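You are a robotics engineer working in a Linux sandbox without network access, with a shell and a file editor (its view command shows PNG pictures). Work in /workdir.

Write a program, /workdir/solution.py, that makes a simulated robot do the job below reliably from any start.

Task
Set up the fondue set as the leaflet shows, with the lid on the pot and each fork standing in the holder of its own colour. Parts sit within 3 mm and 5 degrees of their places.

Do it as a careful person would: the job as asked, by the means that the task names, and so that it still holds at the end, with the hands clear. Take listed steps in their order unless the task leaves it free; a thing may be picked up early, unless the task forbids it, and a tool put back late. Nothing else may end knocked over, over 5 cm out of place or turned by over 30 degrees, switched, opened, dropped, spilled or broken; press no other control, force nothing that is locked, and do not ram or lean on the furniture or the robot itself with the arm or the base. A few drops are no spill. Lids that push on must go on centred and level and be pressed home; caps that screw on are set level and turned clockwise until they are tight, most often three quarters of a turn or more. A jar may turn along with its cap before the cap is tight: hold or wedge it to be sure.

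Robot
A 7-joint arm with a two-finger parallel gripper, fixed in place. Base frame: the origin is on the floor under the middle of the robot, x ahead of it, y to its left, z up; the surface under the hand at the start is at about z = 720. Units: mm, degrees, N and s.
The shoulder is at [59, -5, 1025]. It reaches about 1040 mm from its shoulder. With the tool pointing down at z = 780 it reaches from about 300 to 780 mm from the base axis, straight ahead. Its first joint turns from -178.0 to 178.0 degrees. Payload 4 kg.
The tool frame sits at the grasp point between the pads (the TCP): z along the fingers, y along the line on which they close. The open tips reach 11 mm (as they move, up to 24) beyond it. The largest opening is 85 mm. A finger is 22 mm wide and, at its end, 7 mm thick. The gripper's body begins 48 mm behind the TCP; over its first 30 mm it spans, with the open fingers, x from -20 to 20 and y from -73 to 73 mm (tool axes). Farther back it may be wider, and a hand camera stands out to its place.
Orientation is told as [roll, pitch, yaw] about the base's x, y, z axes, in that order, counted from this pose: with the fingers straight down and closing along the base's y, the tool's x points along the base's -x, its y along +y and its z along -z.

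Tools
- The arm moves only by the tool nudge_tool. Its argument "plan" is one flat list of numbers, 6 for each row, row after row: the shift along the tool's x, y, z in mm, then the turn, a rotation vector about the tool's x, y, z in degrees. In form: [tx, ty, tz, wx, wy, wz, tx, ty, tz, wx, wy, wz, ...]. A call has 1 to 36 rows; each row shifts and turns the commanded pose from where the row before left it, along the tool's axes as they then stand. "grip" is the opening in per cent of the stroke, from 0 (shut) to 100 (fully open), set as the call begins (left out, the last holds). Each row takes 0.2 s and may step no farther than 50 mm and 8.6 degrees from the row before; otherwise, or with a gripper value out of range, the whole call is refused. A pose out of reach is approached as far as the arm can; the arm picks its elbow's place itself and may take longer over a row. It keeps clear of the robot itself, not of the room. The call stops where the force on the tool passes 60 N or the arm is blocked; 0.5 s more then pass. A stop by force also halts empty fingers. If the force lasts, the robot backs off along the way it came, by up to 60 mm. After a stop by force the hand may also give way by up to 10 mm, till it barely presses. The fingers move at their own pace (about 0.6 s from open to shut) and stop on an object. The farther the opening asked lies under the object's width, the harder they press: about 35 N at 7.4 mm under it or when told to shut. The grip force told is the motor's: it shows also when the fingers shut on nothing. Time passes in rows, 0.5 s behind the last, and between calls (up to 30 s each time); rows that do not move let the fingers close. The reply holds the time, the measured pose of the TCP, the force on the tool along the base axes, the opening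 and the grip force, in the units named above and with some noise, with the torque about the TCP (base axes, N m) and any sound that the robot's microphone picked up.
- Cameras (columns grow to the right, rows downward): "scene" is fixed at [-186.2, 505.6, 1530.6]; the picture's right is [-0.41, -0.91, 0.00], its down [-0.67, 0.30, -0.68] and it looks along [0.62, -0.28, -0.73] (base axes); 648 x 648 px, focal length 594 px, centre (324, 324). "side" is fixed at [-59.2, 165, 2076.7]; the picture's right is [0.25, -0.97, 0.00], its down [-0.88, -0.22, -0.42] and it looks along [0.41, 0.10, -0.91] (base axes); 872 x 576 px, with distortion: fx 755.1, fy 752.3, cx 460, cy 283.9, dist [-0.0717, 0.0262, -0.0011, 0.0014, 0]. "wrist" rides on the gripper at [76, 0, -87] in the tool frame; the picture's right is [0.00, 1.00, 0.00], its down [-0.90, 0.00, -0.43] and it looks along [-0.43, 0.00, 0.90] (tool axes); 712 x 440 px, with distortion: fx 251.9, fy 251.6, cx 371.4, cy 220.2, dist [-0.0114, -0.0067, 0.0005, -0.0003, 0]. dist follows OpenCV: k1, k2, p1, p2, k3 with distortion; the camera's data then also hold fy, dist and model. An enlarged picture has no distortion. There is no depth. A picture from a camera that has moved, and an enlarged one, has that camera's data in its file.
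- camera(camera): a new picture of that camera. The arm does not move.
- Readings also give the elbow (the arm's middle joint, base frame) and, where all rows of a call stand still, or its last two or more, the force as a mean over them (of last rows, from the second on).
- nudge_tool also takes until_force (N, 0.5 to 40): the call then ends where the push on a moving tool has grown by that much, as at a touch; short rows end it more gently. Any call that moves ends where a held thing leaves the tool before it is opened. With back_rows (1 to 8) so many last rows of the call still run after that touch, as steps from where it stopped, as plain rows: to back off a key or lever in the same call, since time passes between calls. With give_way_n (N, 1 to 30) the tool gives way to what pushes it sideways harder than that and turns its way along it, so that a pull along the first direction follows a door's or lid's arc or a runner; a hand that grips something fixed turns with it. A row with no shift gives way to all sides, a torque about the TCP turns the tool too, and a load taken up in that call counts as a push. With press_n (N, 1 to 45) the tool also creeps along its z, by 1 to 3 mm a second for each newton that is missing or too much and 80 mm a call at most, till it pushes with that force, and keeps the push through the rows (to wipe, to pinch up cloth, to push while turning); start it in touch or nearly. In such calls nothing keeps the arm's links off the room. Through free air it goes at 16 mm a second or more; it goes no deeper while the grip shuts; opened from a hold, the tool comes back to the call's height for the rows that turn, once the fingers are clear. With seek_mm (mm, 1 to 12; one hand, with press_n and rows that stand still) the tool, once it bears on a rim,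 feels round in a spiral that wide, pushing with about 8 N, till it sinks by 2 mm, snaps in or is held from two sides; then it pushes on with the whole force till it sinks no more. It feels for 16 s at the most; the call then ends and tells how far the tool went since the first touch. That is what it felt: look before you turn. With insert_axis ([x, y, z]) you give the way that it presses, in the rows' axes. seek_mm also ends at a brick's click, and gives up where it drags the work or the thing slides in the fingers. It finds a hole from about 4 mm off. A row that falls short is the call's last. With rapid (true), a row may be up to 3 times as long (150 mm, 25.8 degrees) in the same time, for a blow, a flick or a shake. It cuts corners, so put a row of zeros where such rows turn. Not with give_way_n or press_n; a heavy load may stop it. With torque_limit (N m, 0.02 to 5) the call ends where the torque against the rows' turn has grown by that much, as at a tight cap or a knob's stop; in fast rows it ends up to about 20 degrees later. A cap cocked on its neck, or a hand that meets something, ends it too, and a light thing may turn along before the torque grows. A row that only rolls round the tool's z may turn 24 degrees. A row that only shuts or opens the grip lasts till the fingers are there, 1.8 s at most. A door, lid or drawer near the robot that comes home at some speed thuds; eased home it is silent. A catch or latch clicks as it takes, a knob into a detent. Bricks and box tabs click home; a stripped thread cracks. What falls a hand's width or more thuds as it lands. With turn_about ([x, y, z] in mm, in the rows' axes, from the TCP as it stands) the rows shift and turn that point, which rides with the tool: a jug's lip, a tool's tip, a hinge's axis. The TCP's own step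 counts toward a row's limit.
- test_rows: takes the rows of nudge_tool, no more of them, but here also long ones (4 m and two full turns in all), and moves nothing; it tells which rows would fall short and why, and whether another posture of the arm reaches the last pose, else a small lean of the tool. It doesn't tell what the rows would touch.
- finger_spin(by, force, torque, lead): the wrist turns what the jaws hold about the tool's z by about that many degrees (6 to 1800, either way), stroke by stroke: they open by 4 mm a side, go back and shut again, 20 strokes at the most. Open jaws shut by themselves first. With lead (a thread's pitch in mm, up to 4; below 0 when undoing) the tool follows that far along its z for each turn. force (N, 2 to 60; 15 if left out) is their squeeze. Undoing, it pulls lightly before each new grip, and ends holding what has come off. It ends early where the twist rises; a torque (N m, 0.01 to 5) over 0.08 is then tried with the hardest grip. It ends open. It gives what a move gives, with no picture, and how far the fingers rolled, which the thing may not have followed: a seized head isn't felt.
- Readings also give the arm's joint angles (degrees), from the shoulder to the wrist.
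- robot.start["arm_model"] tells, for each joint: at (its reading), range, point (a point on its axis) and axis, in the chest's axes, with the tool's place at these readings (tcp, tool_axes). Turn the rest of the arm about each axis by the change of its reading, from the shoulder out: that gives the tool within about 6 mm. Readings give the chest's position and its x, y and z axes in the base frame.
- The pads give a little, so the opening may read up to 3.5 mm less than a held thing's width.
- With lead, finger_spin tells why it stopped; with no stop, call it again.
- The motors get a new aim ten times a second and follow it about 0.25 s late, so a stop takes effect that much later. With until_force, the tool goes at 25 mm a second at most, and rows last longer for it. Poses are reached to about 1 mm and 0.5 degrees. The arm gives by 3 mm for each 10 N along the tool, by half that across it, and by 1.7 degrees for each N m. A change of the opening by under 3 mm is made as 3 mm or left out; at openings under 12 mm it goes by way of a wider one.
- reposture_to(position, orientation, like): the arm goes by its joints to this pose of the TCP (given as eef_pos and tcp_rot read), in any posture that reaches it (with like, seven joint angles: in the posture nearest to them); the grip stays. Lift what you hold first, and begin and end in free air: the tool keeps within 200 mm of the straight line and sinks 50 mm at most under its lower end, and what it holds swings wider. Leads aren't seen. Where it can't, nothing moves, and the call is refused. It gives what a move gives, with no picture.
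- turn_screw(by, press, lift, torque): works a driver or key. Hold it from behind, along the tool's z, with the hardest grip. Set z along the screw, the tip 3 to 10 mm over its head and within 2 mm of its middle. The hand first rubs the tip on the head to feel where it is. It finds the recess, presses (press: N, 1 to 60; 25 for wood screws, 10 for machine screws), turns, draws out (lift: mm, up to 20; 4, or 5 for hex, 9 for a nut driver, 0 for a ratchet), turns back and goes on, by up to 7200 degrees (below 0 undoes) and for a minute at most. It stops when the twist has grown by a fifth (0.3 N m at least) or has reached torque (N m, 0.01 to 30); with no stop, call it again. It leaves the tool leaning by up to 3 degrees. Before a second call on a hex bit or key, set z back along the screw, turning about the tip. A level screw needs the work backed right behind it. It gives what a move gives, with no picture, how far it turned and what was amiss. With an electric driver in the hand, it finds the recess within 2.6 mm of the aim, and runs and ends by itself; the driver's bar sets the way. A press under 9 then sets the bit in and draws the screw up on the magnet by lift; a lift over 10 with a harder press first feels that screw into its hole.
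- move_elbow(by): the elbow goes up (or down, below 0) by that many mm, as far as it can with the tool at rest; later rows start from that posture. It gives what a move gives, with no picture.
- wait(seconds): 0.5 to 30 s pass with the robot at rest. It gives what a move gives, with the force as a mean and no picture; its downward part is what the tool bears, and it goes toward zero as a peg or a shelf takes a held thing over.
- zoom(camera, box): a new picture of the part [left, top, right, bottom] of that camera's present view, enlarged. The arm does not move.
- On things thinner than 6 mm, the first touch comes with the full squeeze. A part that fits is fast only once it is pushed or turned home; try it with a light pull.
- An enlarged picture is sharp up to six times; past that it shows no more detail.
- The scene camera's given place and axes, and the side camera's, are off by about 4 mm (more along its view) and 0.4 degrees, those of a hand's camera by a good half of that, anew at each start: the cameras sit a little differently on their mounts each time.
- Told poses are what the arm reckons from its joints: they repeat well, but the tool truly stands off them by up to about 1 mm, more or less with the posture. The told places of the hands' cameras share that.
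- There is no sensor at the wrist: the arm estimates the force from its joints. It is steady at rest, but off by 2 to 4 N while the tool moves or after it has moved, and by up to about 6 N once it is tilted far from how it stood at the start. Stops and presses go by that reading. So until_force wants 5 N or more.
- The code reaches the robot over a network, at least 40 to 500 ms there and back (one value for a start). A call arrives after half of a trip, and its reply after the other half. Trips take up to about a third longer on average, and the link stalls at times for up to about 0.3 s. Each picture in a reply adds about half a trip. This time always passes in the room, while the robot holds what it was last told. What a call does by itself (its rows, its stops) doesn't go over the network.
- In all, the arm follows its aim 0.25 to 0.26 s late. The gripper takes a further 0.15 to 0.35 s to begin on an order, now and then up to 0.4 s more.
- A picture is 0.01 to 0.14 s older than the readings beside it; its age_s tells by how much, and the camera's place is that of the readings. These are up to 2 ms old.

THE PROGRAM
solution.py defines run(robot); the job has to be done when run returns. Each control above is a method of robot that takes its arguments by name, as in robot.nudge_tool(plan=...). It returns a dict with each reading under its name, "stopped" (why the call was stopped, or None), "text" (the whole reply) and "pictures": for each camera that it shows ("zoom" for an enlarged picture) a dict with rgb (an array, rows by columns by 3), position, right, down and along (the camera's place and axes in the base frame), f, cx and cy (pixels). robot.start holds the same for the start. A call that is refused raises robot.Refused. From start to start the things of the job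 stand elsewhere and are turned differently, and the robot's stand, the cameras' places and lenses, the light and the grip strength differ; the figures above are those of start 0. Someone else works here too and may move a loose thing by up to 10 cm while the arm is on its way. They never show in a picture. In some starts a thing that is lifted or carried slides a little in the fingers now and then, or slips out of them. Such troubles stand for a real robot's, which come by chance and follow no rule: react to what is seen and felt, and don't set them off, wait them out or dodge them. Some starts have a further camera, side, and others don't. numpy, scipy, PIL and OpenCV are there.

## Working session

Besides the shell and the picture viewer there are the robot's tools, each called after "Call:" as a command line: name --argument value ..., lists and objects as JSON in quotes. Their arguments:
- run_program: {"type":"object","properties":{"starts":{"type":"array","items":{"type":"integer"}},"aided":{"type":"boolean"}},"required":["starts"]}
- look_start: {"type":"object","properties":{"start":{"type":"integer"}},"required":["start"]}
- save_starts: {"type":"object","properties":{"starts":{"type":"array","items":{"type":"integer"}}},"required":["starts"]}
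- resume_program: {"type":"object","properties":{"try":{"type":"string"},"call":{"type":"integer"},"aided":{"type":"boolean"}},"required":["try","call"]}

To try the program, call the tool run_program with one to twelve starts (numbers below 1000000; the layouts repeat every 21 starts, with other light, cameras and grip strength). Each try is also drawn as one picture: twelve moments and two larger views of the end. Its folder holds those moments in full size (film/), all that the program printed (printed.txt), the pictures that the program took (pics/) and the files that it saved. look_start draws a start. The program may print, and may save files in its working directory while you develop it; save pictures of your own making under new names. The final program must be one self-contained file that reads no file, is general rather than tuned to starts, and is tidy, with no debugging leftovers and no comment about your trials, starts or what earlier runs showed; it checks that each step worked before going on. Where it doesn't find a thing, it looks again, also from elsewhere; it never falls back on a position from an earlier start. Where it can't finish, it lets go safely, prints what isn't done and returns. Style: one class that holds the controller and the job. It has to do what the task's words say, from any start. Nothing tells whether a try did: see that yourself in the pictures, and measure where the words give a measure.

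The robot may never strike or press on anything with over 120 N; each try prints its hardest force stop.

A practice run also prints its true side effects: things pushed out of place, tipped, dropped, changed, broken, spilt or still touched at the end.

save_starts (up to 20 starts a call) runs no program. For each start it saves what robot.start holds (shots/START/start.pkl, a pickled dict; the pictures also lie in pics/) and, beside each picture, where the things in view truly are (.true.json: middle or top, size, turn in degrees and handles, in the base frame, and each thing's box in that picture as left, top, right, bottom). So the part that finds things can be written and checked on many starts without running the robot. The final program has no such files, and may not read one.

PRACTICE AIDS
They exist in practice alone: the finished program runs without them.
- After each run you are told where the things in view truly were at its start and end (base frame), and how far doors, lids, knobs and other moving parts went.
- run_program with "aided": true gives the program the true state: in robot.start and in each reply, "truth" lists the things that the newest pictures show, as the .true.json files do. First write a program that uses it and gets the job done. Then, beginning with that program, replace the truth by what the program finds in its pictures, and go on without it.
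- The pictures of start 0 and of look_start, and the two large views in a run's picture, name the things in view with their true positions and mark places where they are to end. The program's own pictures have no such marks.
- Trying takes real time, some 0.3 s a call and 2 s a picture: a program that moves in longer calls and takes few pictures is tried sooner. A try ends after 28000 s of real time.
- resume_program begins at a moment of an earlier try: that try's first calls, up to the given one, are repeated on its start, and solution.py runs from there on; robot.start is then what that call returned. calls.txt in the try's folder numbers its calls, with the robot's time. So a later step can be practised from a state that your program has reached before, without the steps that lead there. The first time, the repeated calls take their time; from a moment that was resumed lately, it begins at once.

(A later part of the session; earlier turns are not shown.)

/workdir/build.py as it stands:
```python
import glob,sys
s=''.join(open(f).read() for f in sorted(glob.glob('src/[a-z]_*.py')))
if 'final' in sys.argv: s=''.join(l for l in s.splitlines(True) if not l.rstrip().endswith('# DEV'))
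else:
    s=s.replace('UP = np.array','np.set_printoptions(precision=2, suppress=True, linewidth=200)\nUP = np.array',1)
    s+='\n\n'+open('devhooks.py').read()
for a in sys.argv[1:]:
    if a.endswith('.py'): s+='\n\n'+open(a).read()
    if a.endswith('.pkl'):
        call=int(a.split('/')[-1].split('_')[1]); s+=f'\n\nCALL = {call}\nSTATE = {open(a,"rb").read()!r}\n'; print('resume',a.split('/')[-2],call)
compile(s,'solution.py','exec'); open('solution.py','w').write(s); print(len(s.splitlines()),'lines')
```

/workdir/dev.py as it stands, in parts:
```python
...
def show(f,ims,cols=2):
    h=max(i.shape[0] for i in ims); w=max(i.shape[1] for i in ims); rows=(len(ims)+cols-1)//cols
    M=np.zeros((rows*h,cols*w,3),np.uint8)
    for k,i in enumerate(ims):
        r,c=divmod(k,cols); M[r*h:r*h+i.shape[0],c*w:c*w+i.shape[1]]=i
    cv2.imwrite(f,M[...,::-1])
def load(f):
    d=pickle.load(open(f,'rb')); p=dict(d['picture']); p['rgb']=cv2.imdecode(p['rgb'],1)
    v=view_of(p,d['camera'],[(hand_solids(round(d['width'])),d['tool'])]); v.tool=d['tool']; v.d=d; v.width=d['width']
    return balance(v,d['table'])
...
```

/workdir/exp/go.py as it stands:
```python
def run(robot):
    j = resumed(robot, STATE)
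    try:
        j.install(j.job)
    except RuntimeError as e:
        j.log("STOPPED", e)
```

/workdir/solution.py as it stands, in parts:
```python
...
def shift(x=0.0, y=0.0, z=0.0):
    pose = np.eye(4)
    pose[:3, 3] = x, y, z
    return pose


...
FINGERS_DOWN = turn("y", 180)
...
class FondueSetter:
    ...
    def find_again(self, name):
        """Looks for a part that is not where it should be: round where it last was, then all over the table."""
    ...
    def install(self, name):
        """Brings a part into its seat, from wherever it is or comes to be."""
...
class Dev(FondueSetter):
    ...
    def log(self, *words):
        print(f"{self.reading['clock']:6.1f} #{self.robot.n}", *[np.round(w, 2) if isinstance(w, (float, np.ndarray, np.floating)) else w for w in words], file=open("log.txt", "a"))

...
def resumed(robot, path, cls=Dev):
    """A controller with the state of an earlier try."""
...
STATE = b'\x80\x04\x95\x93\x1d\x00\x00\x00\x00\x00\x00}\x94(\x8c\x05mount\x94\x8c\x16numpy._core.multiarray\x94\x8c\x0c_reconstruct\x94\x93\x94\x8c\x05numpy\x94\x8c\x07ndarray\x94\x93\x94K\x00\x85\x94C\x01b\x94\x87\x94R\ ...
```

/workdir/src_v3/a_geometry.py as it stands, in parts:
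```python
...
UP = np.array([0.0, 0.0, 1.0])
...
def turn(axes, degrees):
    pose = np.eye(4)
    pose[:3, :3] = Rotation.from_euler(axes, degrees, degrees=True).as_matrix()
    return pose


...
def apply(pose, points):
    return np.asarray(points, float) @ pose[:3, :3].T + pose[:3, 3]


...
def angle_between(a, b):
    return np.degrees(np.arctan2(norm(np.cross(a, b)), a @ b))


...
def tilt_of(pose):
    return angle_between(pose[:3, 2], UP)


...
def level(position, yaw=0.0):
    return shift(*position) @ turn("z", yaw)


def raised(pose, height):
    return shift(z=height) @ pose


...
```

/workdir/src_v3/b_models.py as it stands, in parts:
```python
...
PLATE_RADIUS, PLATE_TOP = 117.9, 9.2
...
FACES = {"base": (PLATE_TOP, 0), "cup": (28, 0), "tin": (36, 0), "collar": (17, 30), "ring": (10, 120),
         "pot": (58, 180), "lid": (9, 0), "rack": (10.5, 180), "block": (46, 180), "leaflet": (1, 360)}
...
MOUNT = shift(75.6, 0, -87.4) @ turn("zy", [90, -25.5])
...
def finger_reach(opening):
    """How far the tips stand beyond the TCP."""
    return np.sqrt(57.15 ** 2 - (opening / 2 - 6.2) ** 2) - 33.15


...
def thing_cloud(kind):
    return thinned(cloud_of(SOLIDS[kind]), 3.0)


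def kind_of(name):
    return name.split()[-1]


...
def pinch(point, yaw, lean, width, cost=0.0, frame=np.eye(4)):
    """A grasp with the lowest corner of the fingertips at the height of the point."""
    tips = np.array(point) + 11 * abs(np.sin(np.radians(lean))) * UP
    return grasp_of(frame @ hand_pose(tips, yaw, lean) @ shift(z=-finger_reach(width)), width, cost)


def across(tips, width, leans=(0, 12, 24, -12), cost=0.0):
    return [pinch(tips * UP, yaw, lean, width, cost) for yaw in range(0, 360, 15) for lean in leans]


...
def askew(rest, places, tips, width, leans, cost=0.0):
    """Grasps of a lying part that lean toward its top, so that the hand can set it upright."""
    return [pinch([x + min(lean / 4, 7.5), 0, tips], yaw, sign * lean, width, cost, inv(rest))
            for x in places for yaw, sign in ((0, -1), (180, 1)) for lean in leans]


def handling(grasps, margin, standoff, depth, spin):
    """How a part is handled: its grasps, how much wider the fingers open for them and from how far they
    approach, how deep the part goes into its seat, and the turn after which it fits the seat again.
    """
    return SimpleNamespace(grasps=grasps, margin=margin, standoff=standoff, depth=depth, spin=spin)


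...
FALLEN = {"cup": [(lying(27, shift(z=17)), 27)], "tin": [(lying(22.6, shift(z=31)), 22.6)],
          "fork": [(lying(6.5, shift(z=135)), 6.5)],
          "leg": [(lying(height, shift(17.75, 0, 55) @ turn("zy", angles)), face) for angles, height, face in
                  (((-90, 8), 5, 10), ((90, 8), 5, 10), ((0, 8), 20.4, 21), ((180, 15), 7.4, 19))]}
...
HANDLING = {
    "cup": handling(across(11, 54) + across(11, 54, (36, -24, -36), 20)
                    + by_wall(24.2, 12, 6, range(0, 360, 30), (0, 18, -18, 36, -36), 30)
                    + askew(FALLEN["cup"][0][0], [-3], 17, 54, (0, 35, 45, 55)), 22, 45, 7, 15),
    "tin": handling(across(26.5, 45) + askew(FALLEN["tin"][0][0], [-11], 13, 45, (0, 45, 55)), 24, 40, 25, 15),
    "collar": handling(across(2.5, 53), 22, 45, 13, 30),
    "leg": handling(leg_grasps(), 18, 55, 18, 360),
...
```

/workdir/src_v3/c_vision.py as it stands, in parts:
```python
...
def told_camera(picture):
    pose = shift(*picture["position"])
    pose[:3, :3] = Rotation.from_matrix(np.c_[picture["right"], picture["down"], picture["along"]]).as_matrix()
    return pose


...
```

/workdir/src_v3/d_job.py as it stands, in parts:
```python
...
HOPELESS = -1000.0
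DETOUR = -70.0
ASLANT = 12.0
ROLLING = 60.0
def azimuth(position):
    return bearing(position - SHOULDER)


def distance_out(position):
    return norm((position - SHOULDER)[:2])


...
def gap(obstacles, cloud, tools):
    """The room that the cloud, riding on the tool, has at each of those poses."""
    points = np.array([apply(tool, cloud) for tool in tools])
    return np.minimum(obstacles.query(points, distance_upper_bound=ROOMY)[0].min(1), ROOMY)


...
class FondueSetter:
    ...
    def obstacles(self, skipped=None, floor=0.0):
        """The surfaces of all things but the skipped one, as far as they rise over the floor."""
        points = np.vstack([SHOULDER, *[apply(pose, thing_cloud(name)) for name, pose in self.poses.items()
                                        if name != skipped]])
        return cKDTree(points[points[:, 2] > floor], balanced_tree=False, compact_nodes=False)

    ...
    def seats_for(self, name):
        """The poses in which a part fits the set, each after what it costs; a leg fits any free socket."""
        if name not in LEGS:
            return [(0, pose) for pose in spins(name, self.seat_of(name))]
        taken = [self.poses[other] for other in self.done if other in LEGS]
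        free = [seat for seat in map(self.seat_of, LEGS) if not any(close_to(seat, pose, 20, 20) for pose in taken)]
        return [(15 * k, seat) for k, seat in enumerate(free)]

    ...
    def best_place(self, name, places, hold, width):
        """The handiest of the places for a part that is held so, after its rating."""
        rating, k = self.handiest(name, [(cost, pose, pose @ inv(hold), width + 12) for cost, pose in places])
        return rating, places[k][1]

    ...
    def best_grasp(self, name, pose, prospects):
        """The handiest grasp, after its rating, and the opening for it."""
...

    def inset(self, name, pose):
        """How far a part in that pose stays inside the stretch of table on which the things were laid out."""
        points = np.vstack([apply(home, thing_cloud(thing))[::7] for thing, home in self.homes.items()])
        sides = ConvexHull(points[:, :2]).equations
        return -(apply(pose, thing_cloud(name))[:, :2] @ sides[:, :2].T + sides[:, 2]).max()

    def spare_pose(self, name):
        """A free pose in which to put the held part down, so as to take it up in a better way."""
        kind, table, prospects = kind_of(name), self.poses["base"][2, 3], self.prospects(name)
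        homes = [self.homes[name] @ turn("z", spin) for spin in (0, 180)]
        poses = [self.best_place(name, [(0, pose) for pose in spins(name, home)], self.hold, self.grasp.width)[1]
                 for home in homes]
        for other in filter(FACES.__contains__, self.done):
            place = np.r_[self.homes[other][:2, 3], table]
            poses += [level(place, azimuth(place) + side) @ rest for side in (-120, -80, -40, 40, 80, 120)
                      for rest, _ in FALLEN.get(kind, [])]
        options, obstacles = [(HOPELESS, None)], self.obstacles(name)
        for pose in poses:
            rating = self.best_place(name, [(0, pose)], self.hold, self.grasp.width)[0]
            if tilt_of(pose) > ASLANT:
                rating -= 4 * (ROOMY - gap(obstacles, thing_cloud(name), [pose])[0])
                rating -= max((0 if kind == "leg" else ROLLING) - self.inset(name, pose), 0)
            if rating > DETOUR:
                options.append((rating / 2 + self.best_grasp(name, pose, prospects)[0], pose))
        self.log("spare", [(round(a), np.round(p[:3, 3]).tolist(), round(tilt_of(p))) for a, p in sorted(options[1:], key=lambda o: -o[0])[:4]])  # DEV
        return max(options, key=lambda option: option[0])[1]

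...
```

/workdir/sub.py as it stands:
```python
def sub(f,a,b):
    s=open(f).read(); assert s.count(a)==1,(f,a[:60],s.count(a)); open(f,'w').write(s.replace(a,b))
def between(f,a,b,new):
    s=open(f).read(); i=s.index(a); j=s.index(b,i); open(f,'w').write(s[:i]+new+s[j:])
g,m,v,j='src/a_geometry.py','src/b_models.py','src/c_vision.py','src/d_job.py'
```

```bash
cd /workdir && cut -c1-260 runs/049_start162/log.txt; sed -n 36,46p runs/047_start162/calls.txt; cat dev.py | head -40
```

```text
 122.2 #54   on stack cup 0.29
 122.2 #54 again cup [(0.5, [409, 303, 755], 90), (0.5, [409, 303, 755], 90), (0.5, [409, 303, 755], 90), (0.23, [269, 153, 748], 79)] [([409.0, 303.0, 756.0], 90)]
 136.8 #60   options [0.49 0.5  0.5  0.5  0.5  0.09 0.07 0.5  0.12 0.19 0.2  0.22 0.1  0.13 0.08 0.13 0.13 0.13 0.13 0.03 0.07 0.02 0.07 0.05 0.12 0.08 0.05]
 136.8 #60   closely cup 0.5 [408.66 303.   755.55] TRUE-mine [ 0.3 -0.   0.5] tilt 90/90.2
 136.8 #60 grasp cup twist -45.81 lean 55.56 bend 92.75 width 54 cost 20
 166.9 #63   fit cup [ 0.18  0.    1.27  0.2  -0.02 -0.  ] support 0.69
 166.9 #63    TRUE-mine [-0.9  0.3  0.3] tilt 90/90.2
 173.1 #66   gripped 53.6 [ 0.35 -0.31 -0.88  0.15  0.01  0.13] [-0.3, 0.2, -1.6] 37.6
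 173.1 #66    way out [8.04 8.04 8.04 0.3  7.37 0.51 0.32 1.34 0.36 0.32 0.66 0.22]
 175.2 #68   hold firm [ 0.1  -0.29  0.33 -0.59 -0.05 -0.66] foot [0.07 0.19 0.32] [0.57 0.57 0.57 0.57 0.57 0.07 0.07] 53.6
 175.2 #68    TRUE-mine [-1.4  0.1  0.4] in tool [-1.2  0.2  0.8] tilt 90/90.1
 175.2 #68 lower cup twist -97.46 lean 36.07 bend 59.92
 175.2 #68    way cup 40 30
 182.9 #72   hold firm [-0.15 -0.26  0.6  -0.46  0.1  -0.42] foot [-0.08  0.1   0.62] [0.72 0.72 0.72 0.73 0.72 0.27 0.27] 53.6
 182.9 #72    TRUE-mine [-0.3 -0.3 -1.5] in tool [-0.8  0.4  1.3] tilt 0/0.3
 182.9 #73   fit base [ 0.34 -0.01  0.13  0.    0.06  0.04] support 0.79
 188.5 #75    STOP stopped in row 7: the force on the tool changed by as much as was aske [446.3, 281.5, 765.2] [-0.8, 1.3, 2.0] 53.6
 188.5 #75   lowered [-0.23 -0.87  0.62  0.08 -0.14  0.32] [-0.8, 1.3, 2.0] [-0.17, 0.2, 0.3] -94.2
 191.4 #78   fit cup [-0.   -0.16  0.52 -0.02  0.11  0.  ] support 0.72
 191.4 #78 placed cup [-0.24 -1.03  0.49  0.08 -0.08  0.32] TRUE-mine [ 0.3 -0.1 -0.7] tilt 0/0.1
36 96.9 s nudge_tool
37 97.1 s zoom
38 98.4 s nudge_tool
39 101.1 s nudge_tool
40 103.1 s nudge_tool
41 104.6 s nudge_tool
42 104.8 s zoom
43 108.8 s nudge_tool
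44 110.5 s nudge_tool
45 114.1 s nudge_tool
46 114.3 s zoom
import glob,json,pickle,time,sys,cv2,numpy as np
exec(''.join(open(f).read() for f in sorted(glob.glob('src/[abc]_*.py'))))
np.set_printoptions(precision=2,suppress=True,linewidth=160)
def truth(s):
    T={}
    for t in max((json.load(open(f))['things'] for f in glob.glob(f'shots/{s}/pics/*.true.json')),key=len): T.setdefault(t['name'],[]).append(t)
    return T
def oldview(f,mount=MOUNT,opening=85):
    d=pickle.load(open(f,'rb')); p=d['pic']; tool=told_camera(p)@inv(MOUNT); tool[:3,3]=d['pos']
    v=view_of(p,tool@mount,[(hand_solids(opening),tool)]); v.tool=tool; return v
def overlay(v,items,others=(),sc=1):
    im=(255*(v.rgb/255.)**0.7).astype(np.uint8); im=cv2.resize(im,None,fx=sc,fy=sc,interpolation=cv2.INTER_CUBIC)
    for kind,T in items:
        P,_,w=visible_edges(SOLIDS[kind] if isinstance(kind,str) else kind,T,v.camera[:3,3],[*others,*v.hand] if isinstance(kind,str) else [])
        px,ok=project(v,P)
        for u,ww in zip(px[ok],w[ok]): cv2.circle(im,tuple(int(round(((c+.5)*sc-.5)*16)) for c in u),9,(255,0,255) if ww>.9 else (0,255,0),-1,cv2.LINE_AA,4)
    return im
def show(f,ims,cols=2):
    h=max(i.shape[0] for i in ims); w=max(i.shape[1] for i in ims); rows=(len(ims)+cols-1)//cols
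    M=np.zeros((rows*h,cols*w,3),np.uint8)
    for k,i in enumerate(ims):
        r,c=divmod(k,cols); M[r*h:r*h+i.shape[0],c*w:c*w+i.shape[1]]=i
    cv2.imwrite(f,M[...,::-1])
def load(f):
    d=pickle.load(open(f,'rb')); p=dict(d['picture']); p['rgb']=cv2.imdecode(p['rgb'],1)
    v=view_of(p,d['camera'],[(hand_solids(round(d['width'])),d['tool'])]); v.tool=d['tool']; v.d=d; v.width=d['width']
    return balance(v,d['table'])
def pics(run,*pats):
    return [f for p in pats for f in sorted(glob.glob(f'runs/{run}*/d{p}.pkl'))]
def sheet(files,cols=3,crop=None,sc=1.,out='v/a.png',raw=False):
    ims=[]
    for f in files:
        im=(255*(load(f).rgb/255.)**0.7).astype(np.uint8) if raw else cv2.imread(f[:-4]+'.jpg')[...,::-1].copy()
        if crop: im=im[:,crop[0]:crop[1]]
        im=cv2.resize(im,None,fx=sc,fy=sc,interpolation=cv2.INTER_AREA if sc<1 else cv2.INTER_CUBIC)
        cv2.putText(im,f.split('/')[-1][:-4],(4,14),0,.45,(255,255,0),1); ims.append(im)
    show(out,ims,cols)
```

```bash
cd /workdir && python3 - <<'E'
import cv2,json,numpy as np
from dev import *
ims=[]
for n in ('068','074','080','086','095','099'):
    im=cv2.imread(f'runs/047_start162/pics/{n}_zoom.png')[...,::-1].copy(); d=json.load(open(f'runs/047_start162/pics/{n}_zoom.json'))
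    tool=told_camera(d)@inv(MOUNT); print(n,tool[:3,3],'z',tool[:3,2],'lean',angle_between(tool[:3,2],-UP), 'y', tool[:3,1])
    im=cv2.resize((255*(im/255.)**.7).astype(np.uint8),(534,330)); cv2.putText(im,n,(4,14),0,.5,(255,255,0),1); ims.append(im)
show('v/a.png',ims,3)
E
```

```text
068 [337.41 243.73 954.94] z [-0.  0. -1.] lean 0.18926327722295103 y [ 0.66 -0.75 -0.  ]
074 [401.68 305.97 810.86] z [ 0. -0. -1.] lean 0.1994215441786748 y [-0.25 -0.97  0.  ]
080 [404.95 305.55 786.38] z [ 0. -0. -1.] lean 0.19053725117074963 y [-0.25 -0.97  0.  ]
086 [348.24 356.49 954.43] z [ 0.  0. -1.] lean 0.23063102312696945 y [ 0.65 -0.76 -0.  ]
095 [401.32 307.16 809.83] z [ 0.03 -0.   -1.  ] lean 1.9761851447809167 y [0.25 0.97 0.  ]
099 [402.63 305.84 786.5 ] z [ 0.04 -0.01 -1.  ] lean 2.2266479277967495 y [0.25 0.97 0.  ]
```

View /workdir/v/a.png

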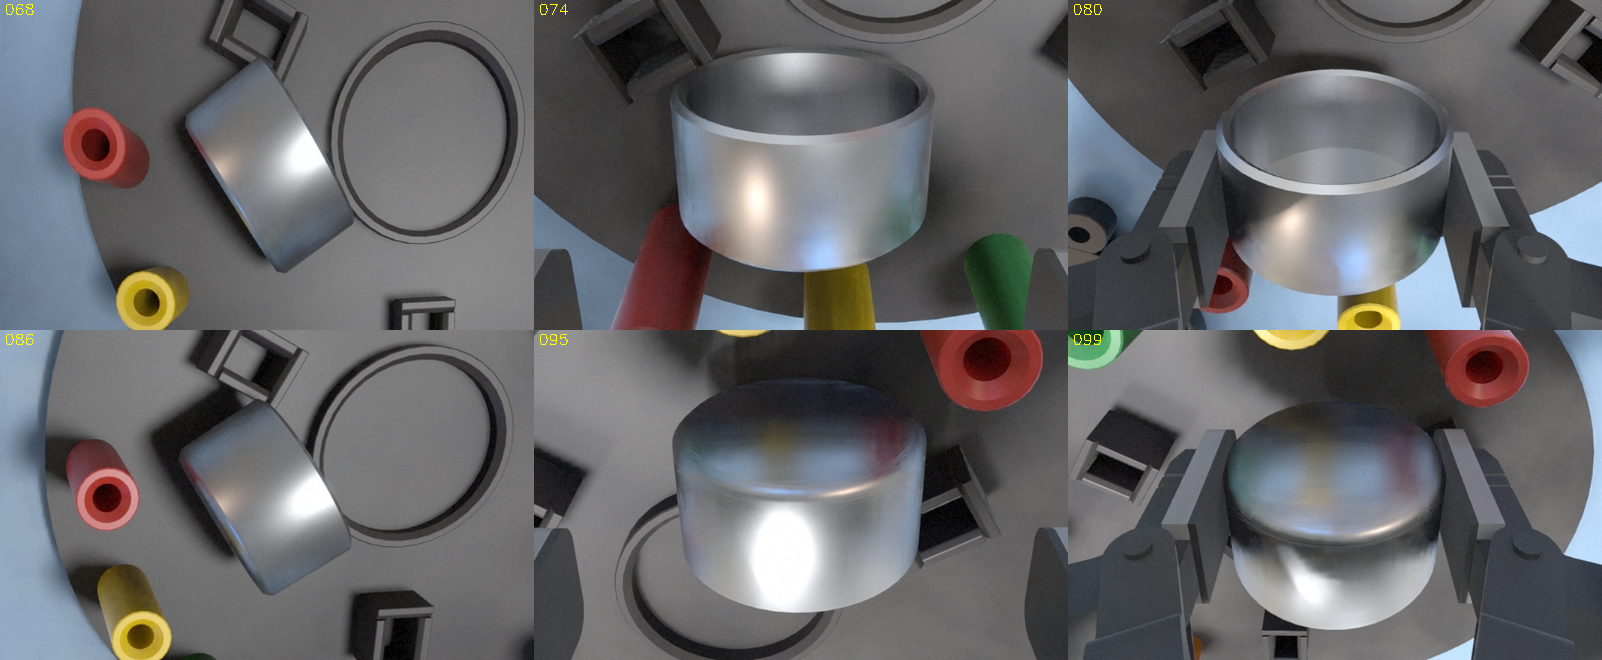

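```bash
cd /workdir && nproc && python3 - <<'E'
from sub import *
between(j,'    def inset(self, name, pose):','    def spare_pose(self, name):','''    def inset(self, points):
        """How far each point is inside the stretch of table on which the things were laid out."""
        laid = np.vstack([apply(home, thing_cloud(thing))[::7] for thing, home in self.homes.items()])
        sides = ConvexHull(laid[:, :2]).equations
        return -(points[:, :2] @ sides[:, :2].T + sides[:, 2]).max(1)

    def clearings(self, name):
        """The places on the table, within easy reach, that leave the most room for a part."""
        grid = self.poses["base"][:3, 3] + np.mgrid[-360:361:15, -360:361:15, 0:1].reshape(3, -1).T
        grid = grid[[280 < distance_out(place) < 680 for place in grid]]
        rooms = np.minimum(cKDTree(self.obstacles(name).data[:, :2]).query(grid[:, :2])[0], self.inset(grid))
        for _ in range(6):
            place = grid[rooms.argmax()]
            rooms[norm(grid - place, axis=1) < 75] = 0
            yield place

''')
sub(j,'''        kind, table, prospects = kind_of(name), self.poses["base"][2, 3], self.prospects(name)
''','''        kind, prospects = kind_of(name), self.prospects(name)
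''')
sub(j,'''        for other in filter(FACES.__contains__, self.done):
            place = np.r_[self.homes[other][:2, 3], table]
            poses += [level(place, azimuth(place) + side) @ rest for side in (-120, -80, -40, 40, 80, 120)
                      for rest, _ in FALLEN.get(kind, [])]
''','''        poses += [level(place, azimuth(place) + side) @ rest for place in self.clearings(name)
                  for side in (-120, -80, -40, 40, 80, 120) for rest, _ in FALLEN.get(kind, [])]
''')
sub(j,'''                rating -= max((0 if kind == "leg" else ROLLING) - self.inset(name, pose), 0)
''','''                margin = self.inset(apply(pose, thing_cloud(name))).min()
                rating -= max((0 if kind == "leg" else ROLLING) - margin, 0)
''')
E
cat > plan_test.py <<'E'
"""Offline: does the planner get a fallen part into its seat?"""
import os; os.environ['OMP_NUM_THREADS']=os.environ['OPENBLAS_NUM_THREADS']='1'
import sys,glob,pickle,time
from multiprocessing import Pool
src,kind,N=sys.argv[1],sys.argv[2],int(sys.argv[3])
exec(''.join(l for f in sorted(glob.glob(src+'/[a-z]_*.py')) for l in open(f) if not l.rstrip().endswith('# DEV')))
def case(seed):
    r=np.random.default_rng(seed)
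    files=sorted(f for f in glob.glob(f'runs/046_*/state_*_try_*{kind}.pkl'))
    st=pickle.load(open(files[r.integers(len(files))],'rb')); name=st['job']
    j=FondueSetter.__new__(FondueSetter); vars(j).update(st); j.unreached=[]
    base=j.poses['base']; home=j.homes[name]
    for _ in range(5000):
        rest=FALLEN[kind][r.integers(len(FALLEN[kind]))][0]
        s=r.uniform(); p=(1-s)*home[:3,3]+s*base[:3,3]+r.normal(size=3)*45
        d=norm((p-base[:3,3])[:2]); p[2]=base[2,3]+(PLATE_TOP if d<PLATE_RADIUS else 0)
        pose=level(p,r.uniform(0,360))@rest
        pts=apply(pose,thing_cloud(name))
        if d<PLATE_RADIUS: room=gap(j.obstacles(name,p[2]+1),thing_cloud(name),[pose])[0]
        else: room=gap(j.obstacles(name),thing_cloud(name),[pose])[0]
        if room>2 and (seed%2 or room<6) and distance_out(p)>260: break
    j.poses[name]=pose; trail=[]; t=time.time()
    for step in range(7):
        part, upright = HANDLING[kind], tilt_of(j.poses[name]) < ASLANT
        prospects=[0]*len(part.grasps) if upright and part.spin<=30 else j.prospects(name)
        rating,grasp,opening=j.best_grasp(name,j.poses[name],prospects)
        if rating==HOPELESS: trail.append('NOGRASP'); break
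        j.held,j.grasp,j.hold=name,grasp,inv(grasp.pose)
        rating,goal=j.best_place(name,j.seats_for(name),j.hold,grasp.width)
        if rating>DETOUR: trail.append('ok'); break
        sp=j.spare_pose(name)
        if sp is None:
            trail.append('nospare'); j.unreached+=[raised(j.poses[name]@grasp.pose,20)]*2
            if trail.count('nospare')>2: break
        else: trail.append('spare'); j.poses[name]=sp
    return seed,round(d),trail,round(time.time()-t)
if __name__=='__main__':
    with Pool(int(os.environ.get('P',4))) as P: res=P.map(case,range(N),1)
    print(src,kind,'ok',sum(t[-1]=='ok' for _,_,t,_ in res),'of',N,'direct',sum(t==['ok'] for _,_,t,_ in res),'max time',max(r[3] for r in res))
    for r in res:
        if r[2][-1]!='ok' or len(r[2])>2: print('  ',r)
E
timeout 560 python3 plan_test.py src cup 24
```

```text
2
src cup ok 16 of 24 direct 9 max time 130
   (1, 62, ['NOGRASP'], 38)
   (3, 117, ['NOGRASP'], 38)
   (14, 69, ['NOGRASP'], 40)
   (15, 217, ['NOGRASP'], 39)
   (16, 73, ['NOGRASP'], 40)
   (20, 57, ['NOGRASP'], 40)
   (22, 59, ['NOGRASP'], 39)
   (23, 116, ['NOGRASP'], 26)
```

```bash
cd /workdir && python3 - <<'E'
from sub import *
sub(m,'''def handling(grasps''','''def by_ends(length, tips):
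    """Grasps of a round part that lies on its side with its x axis up, the tips that far over its own axis."""
    return [pinch(tips * UP, yaw, 0, length, 25, level(length / 2 * UP, roll) @ turn("y", 90))
            for yaw in (-90, 90) for roll in (0, -20, 20, -40, 40)]


def handling(grasps''')
sub(m,'''                    + askew(FALLEN["cup"][0][0], [-3], 17, 54, (0, 35, 45, 55)), 22, 45, 7, 15),
    "tin": handling(across(26.5, 45) + askew(FALLEN["tin"][0][0], [-11], 13, 45, (0, 45, 55)), 24, 40, 25, 15),
''','''                    + askew(FALLEN["cup"][0][0], [-3], 17, 54, (0, 35, 45, 55)) + by_ends(28, 10), 22, 45, 7, 15),
    "tin": handling(across(26.5, 45) + askew(FALLEN["tin"][0][0], [-11], 13, 45, (0, 45, 55)) + by_ends(36, 4),
                    24, 40, 25, 15),
''')
E
python3 - <<'E'
from dev import *
for k in ('cup','tin'):
    rest=FALLEN[k][0][0]
    for g in HANDLING[k].grasps[-10::3]:
        t=rest@g.pose; print(k,'tcp',t[:3,3],'z',t[:3,2],'y',t[:3,1],'tips',apply(t,[0,0,finger_reach(g.width)]))
E
sed -i 's/^    j.poses\[name\]=pose; trail/    cache={}; raw=j.obstacles; j.obstacles=lambda a=None,b=0.:cache.get((a,round(b,1))) or cache.setdefault((a,round(b,1)),raw(a,b))\n&/' plan_test.py
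P=2 timeout 560 python3 plan_test.py src cup 24
```

```text
cup tcp [ 3.    0.   60.47] z [ 0. -0. -1.] y [1. 0. 0.] tips [ 3.  0. 37.]
cup tcp [  3.   -21.51  52.64] z [ 0.    0.64 -0.77] y [1. 0. 0.] tips [ 3.   -6.43 34.66]
cup tcp [  3.   -11.45  58.45] z [ 0.    0.34 -0.94] y [-1.  0.  0.] tips [ 3.   -3.42 36.4 ]
cup tcp [ 3.   21.51 52.64] z [ 0.   -0.64 -0.77] y [-1.  0. -0.] tips [ 3.    6.43 34.66]
tin tcp [13.    0.   49.37] z [ 0. -0. -1.] y [1. 0. 0.] tips [13.   0.  26.6]
tin tcp [ 13.   -17.21  43.11] z [ 0.    0.64 -0.77] y [1. 0. 0.] tips [13.   -2.57 25.66]
tin tcp [13.   -9.16 47.75] z [ 0.    0.34 -0.94] y [-1.  0.  0.] tips [13.   -1.37 26.36]
tin tcp [13.   17.21 43.11] z [ 0.   -0.64 -0.77] y [-1.  0. -0.] tips [13.    2.57 25.66]
src cup ok 23 of 24 direct 9 max time 56
   (14, 69, ['NOGRASP'], 16)
```

```bash
cd /workdir && (for k in tin fork leg; do for s in src src_v3; do P=2 python3 plan_test.py $s $k 30; done; done) > plan.txt 2>&1; cat plan.txt
```

```text
Still running in the background as job /tmp/bash_jobs.1000/c7d9c6dca28b (pid 13801).
```

```bash
cd /workdir; cat plan.txt; ls /tmp/bash_jobs.1000/c7d9c6dca28b; pgrep -af plan_test
```

```text
src tin ok 28 of 30 direct 11 max time 28
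   (6, 92, ['NOGRASP'], 5)
   (10, 251, ['NOGRASP'], 5)
   (16, 59, ['spare', 'spare', 'ok'], 28)
src_v3 tin ok 19 of 30 direct 11 max time 30
   (0, 107, ['NOGRASP'], 5)
   (1, 68, ['NOGRASP'], 5)
   (6, 92, ['NOGRASP'], 5)
   (10, 251, ['NOGRASP'], 6)
   (12, 113, ['NOGRASP'], 6)
   (16, 59, ['NOGRASP'], 6)
   (18, 62, ['NOGRASP'], 6)
   (26, 72, ['NOGRASP'], 5)
   (27, 143, ['NOGRASP'], 5)
   (28, 75, ['NOGRASP'], 4)
   (29, 188, ['nospare', 'nospare', 'nospare'], 30)
src fork ok 27 of 30 direct 2 max time 9
   (2, 79, ['spare', 'spare', 'ok'], 8)
   (18, 66, ['NOGRASP'], 3)
   (22, 68, ['NOGRASP'], 2)
   (27, 51, ['NOGRASP'], 2)
src_v3 fork ok 27 of 30 direct 2 max time 9
   (18, 66, ['NOGRASP'], 3)
   (22, 68, ['NOGRASP'], 2)
   (27, 51, ['NOGRASP'], 2)
src leg ok 21 of 30 direct 5 max time 10
   (0, 63, ['spare', 'spare', 'ok'], 3)
   (5, 295, ['spare', 'spare', 'spare', 'spare', 'spare', 'spare', 'spare'], 10)
   (8, 220, ['spare', 'spare', 'spare', 'spare', 'spare', 'spare', 'spare'], 8)
   (12, 194, ['spare', 'spare', 'spare', 'spare', 'spare', 'spare', 'spare'], 9)
   (15, 244, ['NOGRASP'], 0)
   (16, 302, ['NOGRASP'], 0)
   (18, 237, ['spare', 'spare', 'ok'], 3)
   (20, 93, ['NOGRASP'], 0)
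   (22, 91, ['NOGRASP'], 0)
   (23, 89, ['NOGRASP'], 0)
   (26, 260, ['NOGRASP'], 0)
src_v3 leg ok 21 of 30 direct 5 max time 7
   (5, 295, ['spare', 'spare', 'spare', 'spare', 'spare', 'spare', 'spare'], 7)
   (8, 220, ['spare', 'spare', 'spare', 'spare', 'spare', 'spare', 'spare'], 5)
   (12, 194, ['spare', 'spare', 'spare', 'spare', 'spare', 'spare', 'spare'], 6)
   (15, 244, ['NOGRASP'], 0)
   (16, 302, ['NOGRASP'], 0)
   (20, 93, ['NOGRASP'], 0)
   (22, 91, ['NOGRASP'], 0)
   (23, 89, ['NOGRASP'], 0)
   (26, 260, ['NOGRASP'], 0)
pid
rc
stderr
stdout
waiter
```

```bash
cd /workdir && sed -e 's/rest=FALLEN\[kind\]\[r.integers(len(FALLEN\[kind\]))\]\[0\]/ri=r.integers(len(FALLEN[kind])); rest=FALLEN[kind][ri][0]/' -e "s/trail=\[\]; t=time.time()/trail=[name,f'rest{ri}',f'room{room:.0f}',f'out{distance_out(p):.0f}']; t=time.time()/" -e "s/else: trail.append('spare')/else: trail.append(f'g{[id(x) for x in part.grasps].index(id(grasp))}:{rating:.0f}>{np.round(sp[:3,3])} t{tilt_of(sp):.0f}')/" -e "s/P.map(case,range(N),1)/P.map(case,[5,8,12,15,16,20,22,23,26,0,18],1)/" plan_test.py > pt2.py && P=2 python3 pt2.py src leg 11 | cut -c1-330
```

```text
src leg ok 2 of 11 direct 0 max time 10
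   (5, 295, ['first leg', 'rest2', 'room4', 'out790', 'g51:-1000>[323. 303. 730.] t98', 'g48:-1000>[348. 328. 730.] t98', 'g48:-1000>[348. 328. 730.] t98', 'g48:-1000>[348. 328. 730.] t98', 'g48:-1000>[348. 328. 730.] t98', 'g48:-1000>[348. 328. 730.] t98', 'g48:-1000>[348. 328. 730.] t98'], 10)
   (8, 220, ['third leg', 'rest2', 'room6', 'out638', 'g54:-1000>[412. 140. 730.] t98', 'g41:-1000>[360. 193. 730.] t98', 'g41:-1000>[360. 193. 730.] t98', 'g41:-1000>[360. 193. 730.] t98', 'g41:-1000>[360. 193. 730.] t98', 'g41:-1000>[360. 193. 730.] t98', 'g41:-1000>[360. 193. 730.] t98'], 8)
   (12, 194, ['second leg', 'rest2', 'room2', 'out685', 'g68:-1000>[440. 138. 730.] t98', 'g41:-1000>[440. 138. 730.] t98', 'g41:-1000>[440. 138. 730.] t98', 'g41:-1000>[440. 138. 730.] t98', 'g41:-1000>[440. 138. 730.] t98', 'g41:-1000>[440. 138. 730.] t98', 'g41:-1000>[440. 138. 730.] t98'], 10)
   (15, 244, ['second leg', 'rest3', 'room7', 'out697', 'NOGRASP'], 0)
   (16, 302, ['second leg', 'rest1', 'room6', 'out749', 'NOGRASP'], 0)
   (20, 93, ['first leg', 'rest0', 'room3', 'out539', 'NOGRASP'], 0)
   (22, 91, ['second leg', 'rest0', 'room2', 'out581', 'NOGRASP'], 0)
   (23, 89, ['third leg', 'rest1', 'room10', 'out581', 'NOGRASP'], 0)
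   (26, 260, ['second leg', 'rest3', 'room5', 'out754', 'NOGRASP'], 0)
   (0, 63, ['second leg', 'rest0', 'room3', 'out619', 'g32:-1000>[559.  -3. 726.] t90', 'g16:-1000>[566. 111. 726.] t90', 'ok'], 3)
   (18, 237, ['first leg', 'rest2', 'room5', 'out750', 'g68:-1000>[529.   1. 731.] t98', 'g41:-1000>[364. 271. 731.] t98', 'ok'], 3)
```

```bash
cd /workdir && cat > exp/cup_a.py <<'E'
class Forced(Dev):
    first = True
    def best_grasp(self, name, pose, prospects):
        if self.first:
            self.first = False
            part = HANDLING[kind_of(name)]
            prospects = [0 if WANT(g, pose) else -400 for g in part.grasps]
        return super().best_grasp(name, pose, prospects)

WANT = lambda g, pose: g.width == 54 and tilt_of(pose @ g.pose @ FINGERS_DOWN) < 5

def run(robot):
    j = resumed(robot, STATE, Forced)
    try:
        j.poses["cup"] = shift(420, 280, 760)
        j.find_again("cup")
        j.install("cup")
    except RuntimeError as e:
        j.log("STOPPED", e)
E
sed 's/^WANT = .*/WANT = lambda g, pose: g.width == 28/' exp/cup_a.py > exp/cup_b.py
python3 build.py exp/cup_a.py runs/048_start162/state_34_try_cup.pkl && sed -i 's/^CALL = .*/CALL = 44/' solution.py
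```

```text
resume 048_start162 34
1832 lines
```

Call:
resume_program --try "047_start162" --call 44

```text
start 162: the program ran to its end; ended at 314 s after 72 calls; force stops 0; side effects: none; picture: runs/050_start162/film.png
truly, at the start (base frame, mm): fondue stand base middle [452.0, 271.0, 749.0], turned -46.0 degrees; burner cup middle [234.0, 225.0, 734.0], turned -51.0 degrees; fuel tin middle [310.0, 179.0, 738.0], turned -56.0 degrees; flame collar middle [372.0, 115.0, 728.0], turned 50.0 degrees; bowed leg middle [408.0, 590.0, 781.0], turned 47.0 degrees; bowed leg middle [446.0, 555.0, 781.0], turned 47.0 degrees; bowed leg middle [484.0, 519.0, 781.0], turned 47.0 degrees; pot ring middle [320.0, 452.0, 725.0], turned 55.0 degrees; fondue pot middle [654.0, 100.0, 751.0], turned 35.0 degrees; pot lid middle [479.0, -22.0, 740.0], turned -59.0 degrees; red fondue fork middle [203.0, 361.0, 808.0], turned -47.0 degrees; yellow fondue fork middle [141.0, 362.0, 808.0], turned -47.0 degrees; green fondue fork middle [232.0, 329.0, 808.0], turned -47.0 degrees; blue fondue fork middle [171.0, 331.0, 808.0], turned -47.0 degrees; white fondue fork middle [200.0, 299.0, 808.0], turned -47.0 degrees; orange fondue fork middle [173.0, 392.0, 808.0], turned -47.0 degrees
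truly, at the end (base frame, mm): fondue stand base middle [452.0, 271.0, 749.0], turned -46.0 degrees; burner cup middle [452.0, 271.0, 743.0], turned -150.0 degrees; fuel tin middle [310.0, 179.0, 738.0], turned -56.0 degrees; flame collar middle [372.0, 115.0, 728.0], turned 50.0 degrees; bowed leg middle [408.0, 590.0, 781.0], turned 47.0 degrees; bowed leg middle [446.0, 555.0, 781.0], turned 47.0 degrees; bowed leg middle [484.0, 519.0, 781.0], turned 47.0 degrees; pot ring middle [320.0, 452.0, 725.0], turned 55.0 degrees; fondue pot middle [654.0, 100.0, 751.0], turned 35.0 degrees; pot lid middle [479.0, -22.0, 740.0], turned -59.0 degrees; red fondue fork middle [203.0, 361.0, 808.0], turned -47.0 degrees; yellow fondue fork middle [141.0, 362.0, 808.0], turned -47.0 degrees; green fondue fork middle [232.0, 329.0, 808.0], turned -47.0 degrees; blue fondue fork middle [171.0, 331.0, 808.0], turned -47.0 degrees; white fondue fork middle [200.0, 299.0, 808.0], turned -47.0 degrees; orange fondue fork middle [173.0, 392.0, 808.0], turned -47.0 degrees
```

```bash
cd /workdir && cut -c1-220 $(ls -d runs/0* | tail -1)/log.txt; python3 build.py exp/cup_b.py runs/048_start162/state_34_try_cup.pkl && sed -i 's/^CALL = .*/CALL = 44/' solution.py
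```

```text
 122.2 #53   on stack cup 0.3
 122.2 #53 again cup [(0.51, [409, 303, 755], 90), (0.51, [409, 303, 755], 90), (0.5, [409, 303, 754], 90), (0.2, [281, 125, 777], 88)] []
 136.4 #59   options [0.51 0.5  0.5  0.5  0.51 0.11 0.08 0.5  0.19 0.13 0.12 0.17 0.23 0.09 0.11 0.11 0.13 0.13 0.13 0.02 0.02 0.02 0.08 0.1  0.07 0.13 0.07]
 136.4 #59   closely cup 0.51 [408.61 303.11 756.33] 
 136.4 #59 grasp cup twist -55.13 lean 0.59 bend 35.41 width 54 cost 0.0
 163.3 #62   fit cup [ 0.04  0.02  1.08  0.35 -0.12 -0.  ] support 0.52
 163.3 #62    
 168.6 #64   gripped 53.3 [-0.19  0.1  -1.03  0.1   0.   -0.21] [-0.9, -0.3, 2.9] 38.0
 168.6 #64    way out [8.71 8.71 8.71 0.26 7.85 0.28 0.26 7.43 0.17 0.26 4.6  0.17]
 170.6 #66   hold firm [ 0.42 -0.17  0.36  0.08  0.3   0.21] foot [ 0.48 -0.25  0.46] [0.57 0.58 0.58 0.58 0.58 0.27 0.27] 53.3
 170.6 #66    
 170.6 #66 spare [(5, [440.0, 104.0, 747.0], 90), (1, [678.0, 251.0, 747.0], 90), (-2, [671.0, 242.0, 747.0], 90), (-7, [426.0, 449.0, 747.0], 90)]
 170.6 #66 lower cup twist -59.49 lean 0.3 bend 26.17
 170.6 #66    way cup 60 60
 198.1 #70   hold firm [ 0.02 -0.1   0.1   0.08 -0.93  0.21] foot [-0.16 -0.19 -0.22] [0.55 0.56 0.56 0.56 0.56 0.25 0.23] 53.3
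 198.1 #70    
 202.6 #72   lowered [ 0.46 -0.86 -0.54 -0.04 -0.23  0.48] [-0.7, 1.2, 7.7] [0.15, 0.35, 0.14] -40.6
 215.1 #80   options [0.55 0.56 0.56 0.54 0.55 0.11 0.54 0.05 0.08 0.11 0.13 0.08 0.04 0.11 0.03 0.11 0.11 0.11 0.1  0.1  0.06 0.11 0.2  0.04 0.06 0.05 0.13]
 215.1 #80   closely cup 0.55 [450.08  94.26 747.93] 
 215.1 #80 UNSEATED cup [-112.12  124.07   19.07   -1.08  -91.71   -1.05] 
 215.1 #80 grasp cup twist 121.17 lean 56.72 bend 88.86 width 54 cost 0.0
 246.5 #83   fit cup [ 0.06  0.81  0.2   0.4  -0.02 -0.01] support 0.55
 246.5 #83    
 251.6 #85   gripped 53.3 [-0.01 -0.23 -0.77  0.34 -0.03  0.04] [-0.7, 0.5, -2.7] 37.8
 251.6 #85    way out [25.   25.   25.   11.91 13.93 10.88  4.6   8.13  0.8   0.38  7.11  0.34]
 253.5 #86    STOP stopped in row 5: the held thing left the tool; the commanded pose is  [459.7, 81.9, 778.5] [-2.4, 1.3, -3.7] 34.7
 253.5 #86 LOST cup [459.7  81.9 778.5]
 268.1 #93   on stack cup 0.31
 268.1 #93 again cup [(0.57, [432, 113, 735], 0), (0.57, [432, 113, 735], 0), (0.57, [432, 113, 735], 0), (0.19, [436, 111, 748], 81)] []
 281.9 #99   options [0.56 0.56 0.56 0.19 0.15 0.13 0.09 0.09 0.04 0.13 0.05 0.06 0.08 0.01 0.08 0.56 0.56 0.56 0.3  0.12 0.11 0.1  0.09 0.07 0.05 0.11 0.03]
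 281.9 #99   closely cup 0.56 [431.67 112.88 734.66] 
 281.9 #99 UNSEATED cup [ -17.58 -158.72   -8.46   -0.09   -0.04    0.78] 
 281.9 #99 grasp cup twist 13.1 lean 0.1 bend 22.86 width 54 cost 0.0
 292.0 #102   fit cup [ 0.16  0.14  0.06  0.04 -0.    0.02] support 0.59
 292.0 #102    
 296.9 #104   gripped 53.9 [ 0.26 -0.17  0.7  -0.04 -0.01 -0.18] [0.0, -0.1, 0.6] 38.2
 298.4 #106   hold firm [ 0.21 -0.15 -0.5  -0.19  0.07 -0.  ] foot [ 0.25 -0.05 -0.5 ] [0.53 0.54 0.54 0.54 0.54 0.1  0.12] 53.9
 298.4 #106    
 298.4 #106 lower cup twist 9.5 lean 0.2 bend 35.45
 298.4 #106    way cup 60 100
 305.5 #110   hold firm [ 0.29 -0.16 -0.68  0.07 -0.14  0.  ] foot [ 0.22 -0.2  -0.68] [0.58 0.58 0.59 0.59 0.57 0.2  0.18] 53.9
 305.5 #110    
 305.5 #111   fit base [ 0.48  0.27  0.59 -0.03  0.01  0.04] support 0.7
 310.6 #113   lowered [ 0.19  0.55  0.59  0.02 -0.11 -0.06] [-2.0, -1.7, 6.2] [-0.04, 0.14, 0.08] 13.1
 314.0 #116   fit cup [ 0.13 -0.04  0.22  0.37 -0.16  0.  ] support 0.63
 314.0 #116 placed cup [ 0.33  0.51  0.22  0.38 -0.24 -0.05] 
resume 048_start162 34
1832 lines
```

Call:
resume_program --try "047_start162" --call 44

```text
start 162: the program ran to its end; ended at 270 s after 54 calls; force stops 0; side effects: none; picture: runs/051_start162/film.png
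truly, at the start (base frame, mm): fondue stand base middle [452.0, 271.0, 749.0], turned -46.0 degrees; burner cup middle [234.0, 225.0, 734.0], turned -51.0 degrees; fuel tin middle [310.0, 179.0, 738.0], turned -56.0 degrees; flame collar middle [372.0, 115.0, 728.0], turned 50.0 degrees; bowed leg middle [408.0, 590.0, 781.0], turned 47.0 degrees; bowed leg middle [446.0, 555.0, 781.0], turned 47.0 degrees; bowed leg middle [484.0, 519.0, 781.0], turned 47.0 degrees; pot ring middle [320.0, 452.0, 725.0], turned 55.0 degrees; fondue pot middle [654.0, 100.0, 751.0], turned 35.0 degrees; pot lid middle [479.0, -22.0, 740.0], turned -59.0 degrees; red fondue fork middle [203.0, 361.0, 808.0], turned -47.0 degrees; yellow fondue fork middle [141.0, 362.0, 808.0], turned -47.0 degrees; green fondue fork middle [232.0, 329.0, 808.0], turned -47.0 degrees; blue fondue fork middle [171.0, 331.0, 808.0], turned -47.0 degrees; white fondue fork middle [200.0, 299.0, 808.0], turned -47.0 degrees; orange fondue fork middle [173.0, 392.0, 808.0], turned -47.0 degrees
truly, at the end (base frame, mm): fondue stand base middle [452.0, 271.0, 749.0], turned -46.0 degrees; burner cup middle [452.0, 271.0, 743.0], turned 152.0 degrees; fuel tin middle [310.0, 179.0, 738.0], turned -56.0 degrees; flame collar middle [372.0, 115.0, 728.0], turned 50.0 degrees; bowed leg middle [408.0, 590.0, 781.0], turned 47.0 degrees; bowed leg middle [446.0, 555.0, 781.0], turned 47.0 degrees; bowed leg middle [484.0, 519.0, 781.0], turned 47.0 degrees; pot ring middle [320.0, 452.0, 725.0], turned 55.0 degrees; fondue pot middle [654.0, 100.0, 751.0], turned 35.0 degrees; pot lid middle [479.0, -22.0, 740.0], turned -59.0 degrees; red fondue fork middle [203.0, 361.0, 808.0], turned -47.0 degrees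; yellow fondue fork middle [141.0, 362.0, 808.0], turned -47.0 degrees; green fondue fork middle [232.0, 329.0, 808.0], turned -47.0 degrees; blue fondue fork middle [171.0, 331.0, 808.0], turned -47.0 degrees; white fondue fork middle [200.0, 299.0, 808.0], turned -47.0 degrees; orange fondue fork middle [173.0, 392.0, 808.0], turned -47.0 degrees
```

```bash
cd /workdir && cut -c1-220 $(ls -d runs/0* | tail -1)/log.txt
```

```text
 122.2 #53   on stack cup 0.26
 122.2 #53 again cup [(0.52, [409, 303, 755], 90), (0.51, [408, 303, 755], 90), (0.51, [408, 303, 755], 90), (0.23, [285, 129, 784], 89)] []
 136.9 #59   options [0.5  0.5  0.5  0.5  0.51 0.09 0.09 0.5  0.18 0.12 0.18 0.1  0.16 0.11 0.09 0.13 0.13 0.12 0.13 0.02 0.07 0.02 0.07 0.07 0.12 0.08 0.08]
 136.9 #59   closely cup 0.51 [409.14 303.04 756.5 ] 
 136.9 #59 grasp cup twist 33.88 lean 1.77 bend 39.49 width 28 cost 25
 164.6 #62   fit cup [ 0.02 -0.16  0.37  0.06  0.   -0.  ] support 0.55
 164.6 #62    
 169.2 #64   gripped 27.9 [ 0.24 -0.2  -0.01  0.34 -0.01 -0.22] [-2.3, -2.2, 1.5] 38.0
 169.2 #64    way out [9.07 9.07 9.07 0.21 7.71 0.13 0.21 7.71 0.07 0.21 4.03 0.07]
 171.2 #66   hold firm [-0.39 -0.11 -0.55 -1.19 -0.52  0.05] foot [-0.69  0.58 -0.27] [0.59 0.59 0.59 0.59 0.58 0.34 0.26] 27.9
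 171.2 #66    
 171.2 #66 spare [(5, [440.0, 104.0, 747.0], 90), (1, [678.0, 251.0, 747.0], 90), (-1, [426.0, 449.0, 747.0], 90), (-6, [671.0, 242.0, 747.0], 90)]
 171.2 #66 lower cup twist 29.64 lean 1.3 bend 29.24
 171.2 #66    way cup 60 60
 198.4 #70   hold firm [ 0.09  0.23  0.52 -2.31  0.13  0.88] foot [0.37 1.58 1.06] [0.53 0.53 0.53 0.53 0.52 0.31 0.23] 27.9
 198.4 #70    
 202.7 #72    STOP stopped in row 6: the force on the tool changed by as much as was aske [449.4, 93.7, 782.9] [0.1, -0.9, 0.1] 27.9
 202.7 #72   lowered [ 1.88 -0.1   0.14  0.09  0.01  0.12] [0.1, -0.9, 0.1] [0.1, 0.21, 0.07] 35.3
 213.8 #80   options [0.56 0.56 0.56 0.56 0.56 0.09 0.53 0.06 0.08 0.05 0.13 0.12 0.07 0.11 0.04 0.11 0.11 0.11 0.1  0.14 0.05 0.11 0.12 0.04 0.06 0.05 0.07]
 213.8 #80   closely cup 0.56 [449.25  93.35 747.65] 
 213.8 #80 UNSEATED cup [-112.19  125.63   18.77   -0.    -91.64   -0.  ] 
 213.8 #80 grasp cup twist 122.58 lean 56.64 bend 89.53 width 54 cost 0.0
 244.5 #83   fit cup [ 0.07  0.23  0.41  0.42 -0.01 -0.01] support 0.56
 244.5 #83    
 250.7 #86   gripped 53.6 [ 0.53  0.17 -0.95  0.19  0.05  0.07] [-0.9, 0.2, 0.7] 37.2
 250.7 #86    way out [25.   25.   25.   11.55 13.8  10.25  4.32  8.23  0.34  0.58  6.86  0.34]
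 252.7 #88   hold firm [ 0.14 -0.18 -0.5  -0.08 -0.26  0.19] foot [ 0.   -0.11 -0.47] [0.66 0.67 0.67 0.67 0.67 0.29 0.26] 53.6
 252.7 #88    
 252.7 #88 lower cup twist 53.59 lean 34.69 bend 77.0
 252.7 #88    way cup 80 60
 260.8 #92   hold SLID [ 4.26 -0.18  2.4   0.02 -1.11  0.1 ] foot [ 3.66 -0.18  2.54] [0.21 0.7  0.7  0.7  0.69 0.17 0.18] 53.3
 260.8 #92    
 260.8 #93   fit base [-0.06  0.08 -0.07 -0.04  0.06 -0.09] support 0.62
 265.9 #95   lowered [ 0.51 -0.5   1.05 -0.11 -0.03 -0.02] [-1.7, -0.5, 10.5] [-0.01, 0.51, 0.14] 41.2
 269.2 #98   fit cup [ 0.32  0.05  0.32 -0.05 -1.97 -0.  ] support 0.64
 269.2 #98 placed cup [ 0.83 -0.46  0.32 -0.09 -2.02 -0.02] 
```

```bash
cd /workdir && grep -l " spare " runs/03[4-9]*/log.txt runs/04[0-6]*/log.txt | while read f; do echo "$f: $(grep -B8 ' spare ' $f | grep -oE '#[0-9]+ grasp [a-z ]+ twist' | tr '\n' ' ')"; done; ls runs/040_start148/state_*blue* runs/03[4-9]*/state_*lost_*leg* runs/04*/state_*lost_*leg* 2>/dev/null
```

```text
runs/034_start102/log.txt: #172 grasp third leg twist 
runs/037_start114/log.txt: #364 grasp blue fork twist 
runs/037_start122/log.txt: #131 grasp first leg twist 
runs/038_start102/log.txt: #291 grasp orange fork twist 
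runs/040_start144/log.txt: #290 grasp orange fork twist 
runs/040_start148/log.txt: #350 grasp blue fork twist 
runs/042_start148/log.txt: 
runs/043_start148/log.txt: #324 grasp blue fork twist 
runs/044_start139/log.txt: #312 grasp yellow fork twist 
runs/034_start102/state_137_lost_third_leg.pkl
runs/034_start103/state_151_lost_second_leg.pkl
runs/037_start122/state_118_lost_first_leg.pkl
runs/037_start122/state_96_lost_first_leg.pkl
runs/040_start139/state_96_lost_first_leg.pkl
runs/040_start148/state_269_try_blue_fork.pkl
runs/040_start148/state_287_lost_blue_fork.pkl
runs/040_start148/state_300_try_blue_fork.pkl
runs/040_start148/state_337_lost_blue_fork.pkl
runs/040_start148/state_350_try_blue_fork.pkl
runs/040_start148/state_371_lost_blue_fork.pkl
runs/046_start155/state_112_lost_second_leg.pkl
```

```bash
cd /workdir && ls runs/037_start122/state_13*; python3 build.py exp/go.py runs/037_start122/state_131_try_first_leg.pkl
```

```text
runs/037_start122/state_131_try_first_leg.pkl
resume 037_start122 131
1819 lines
```

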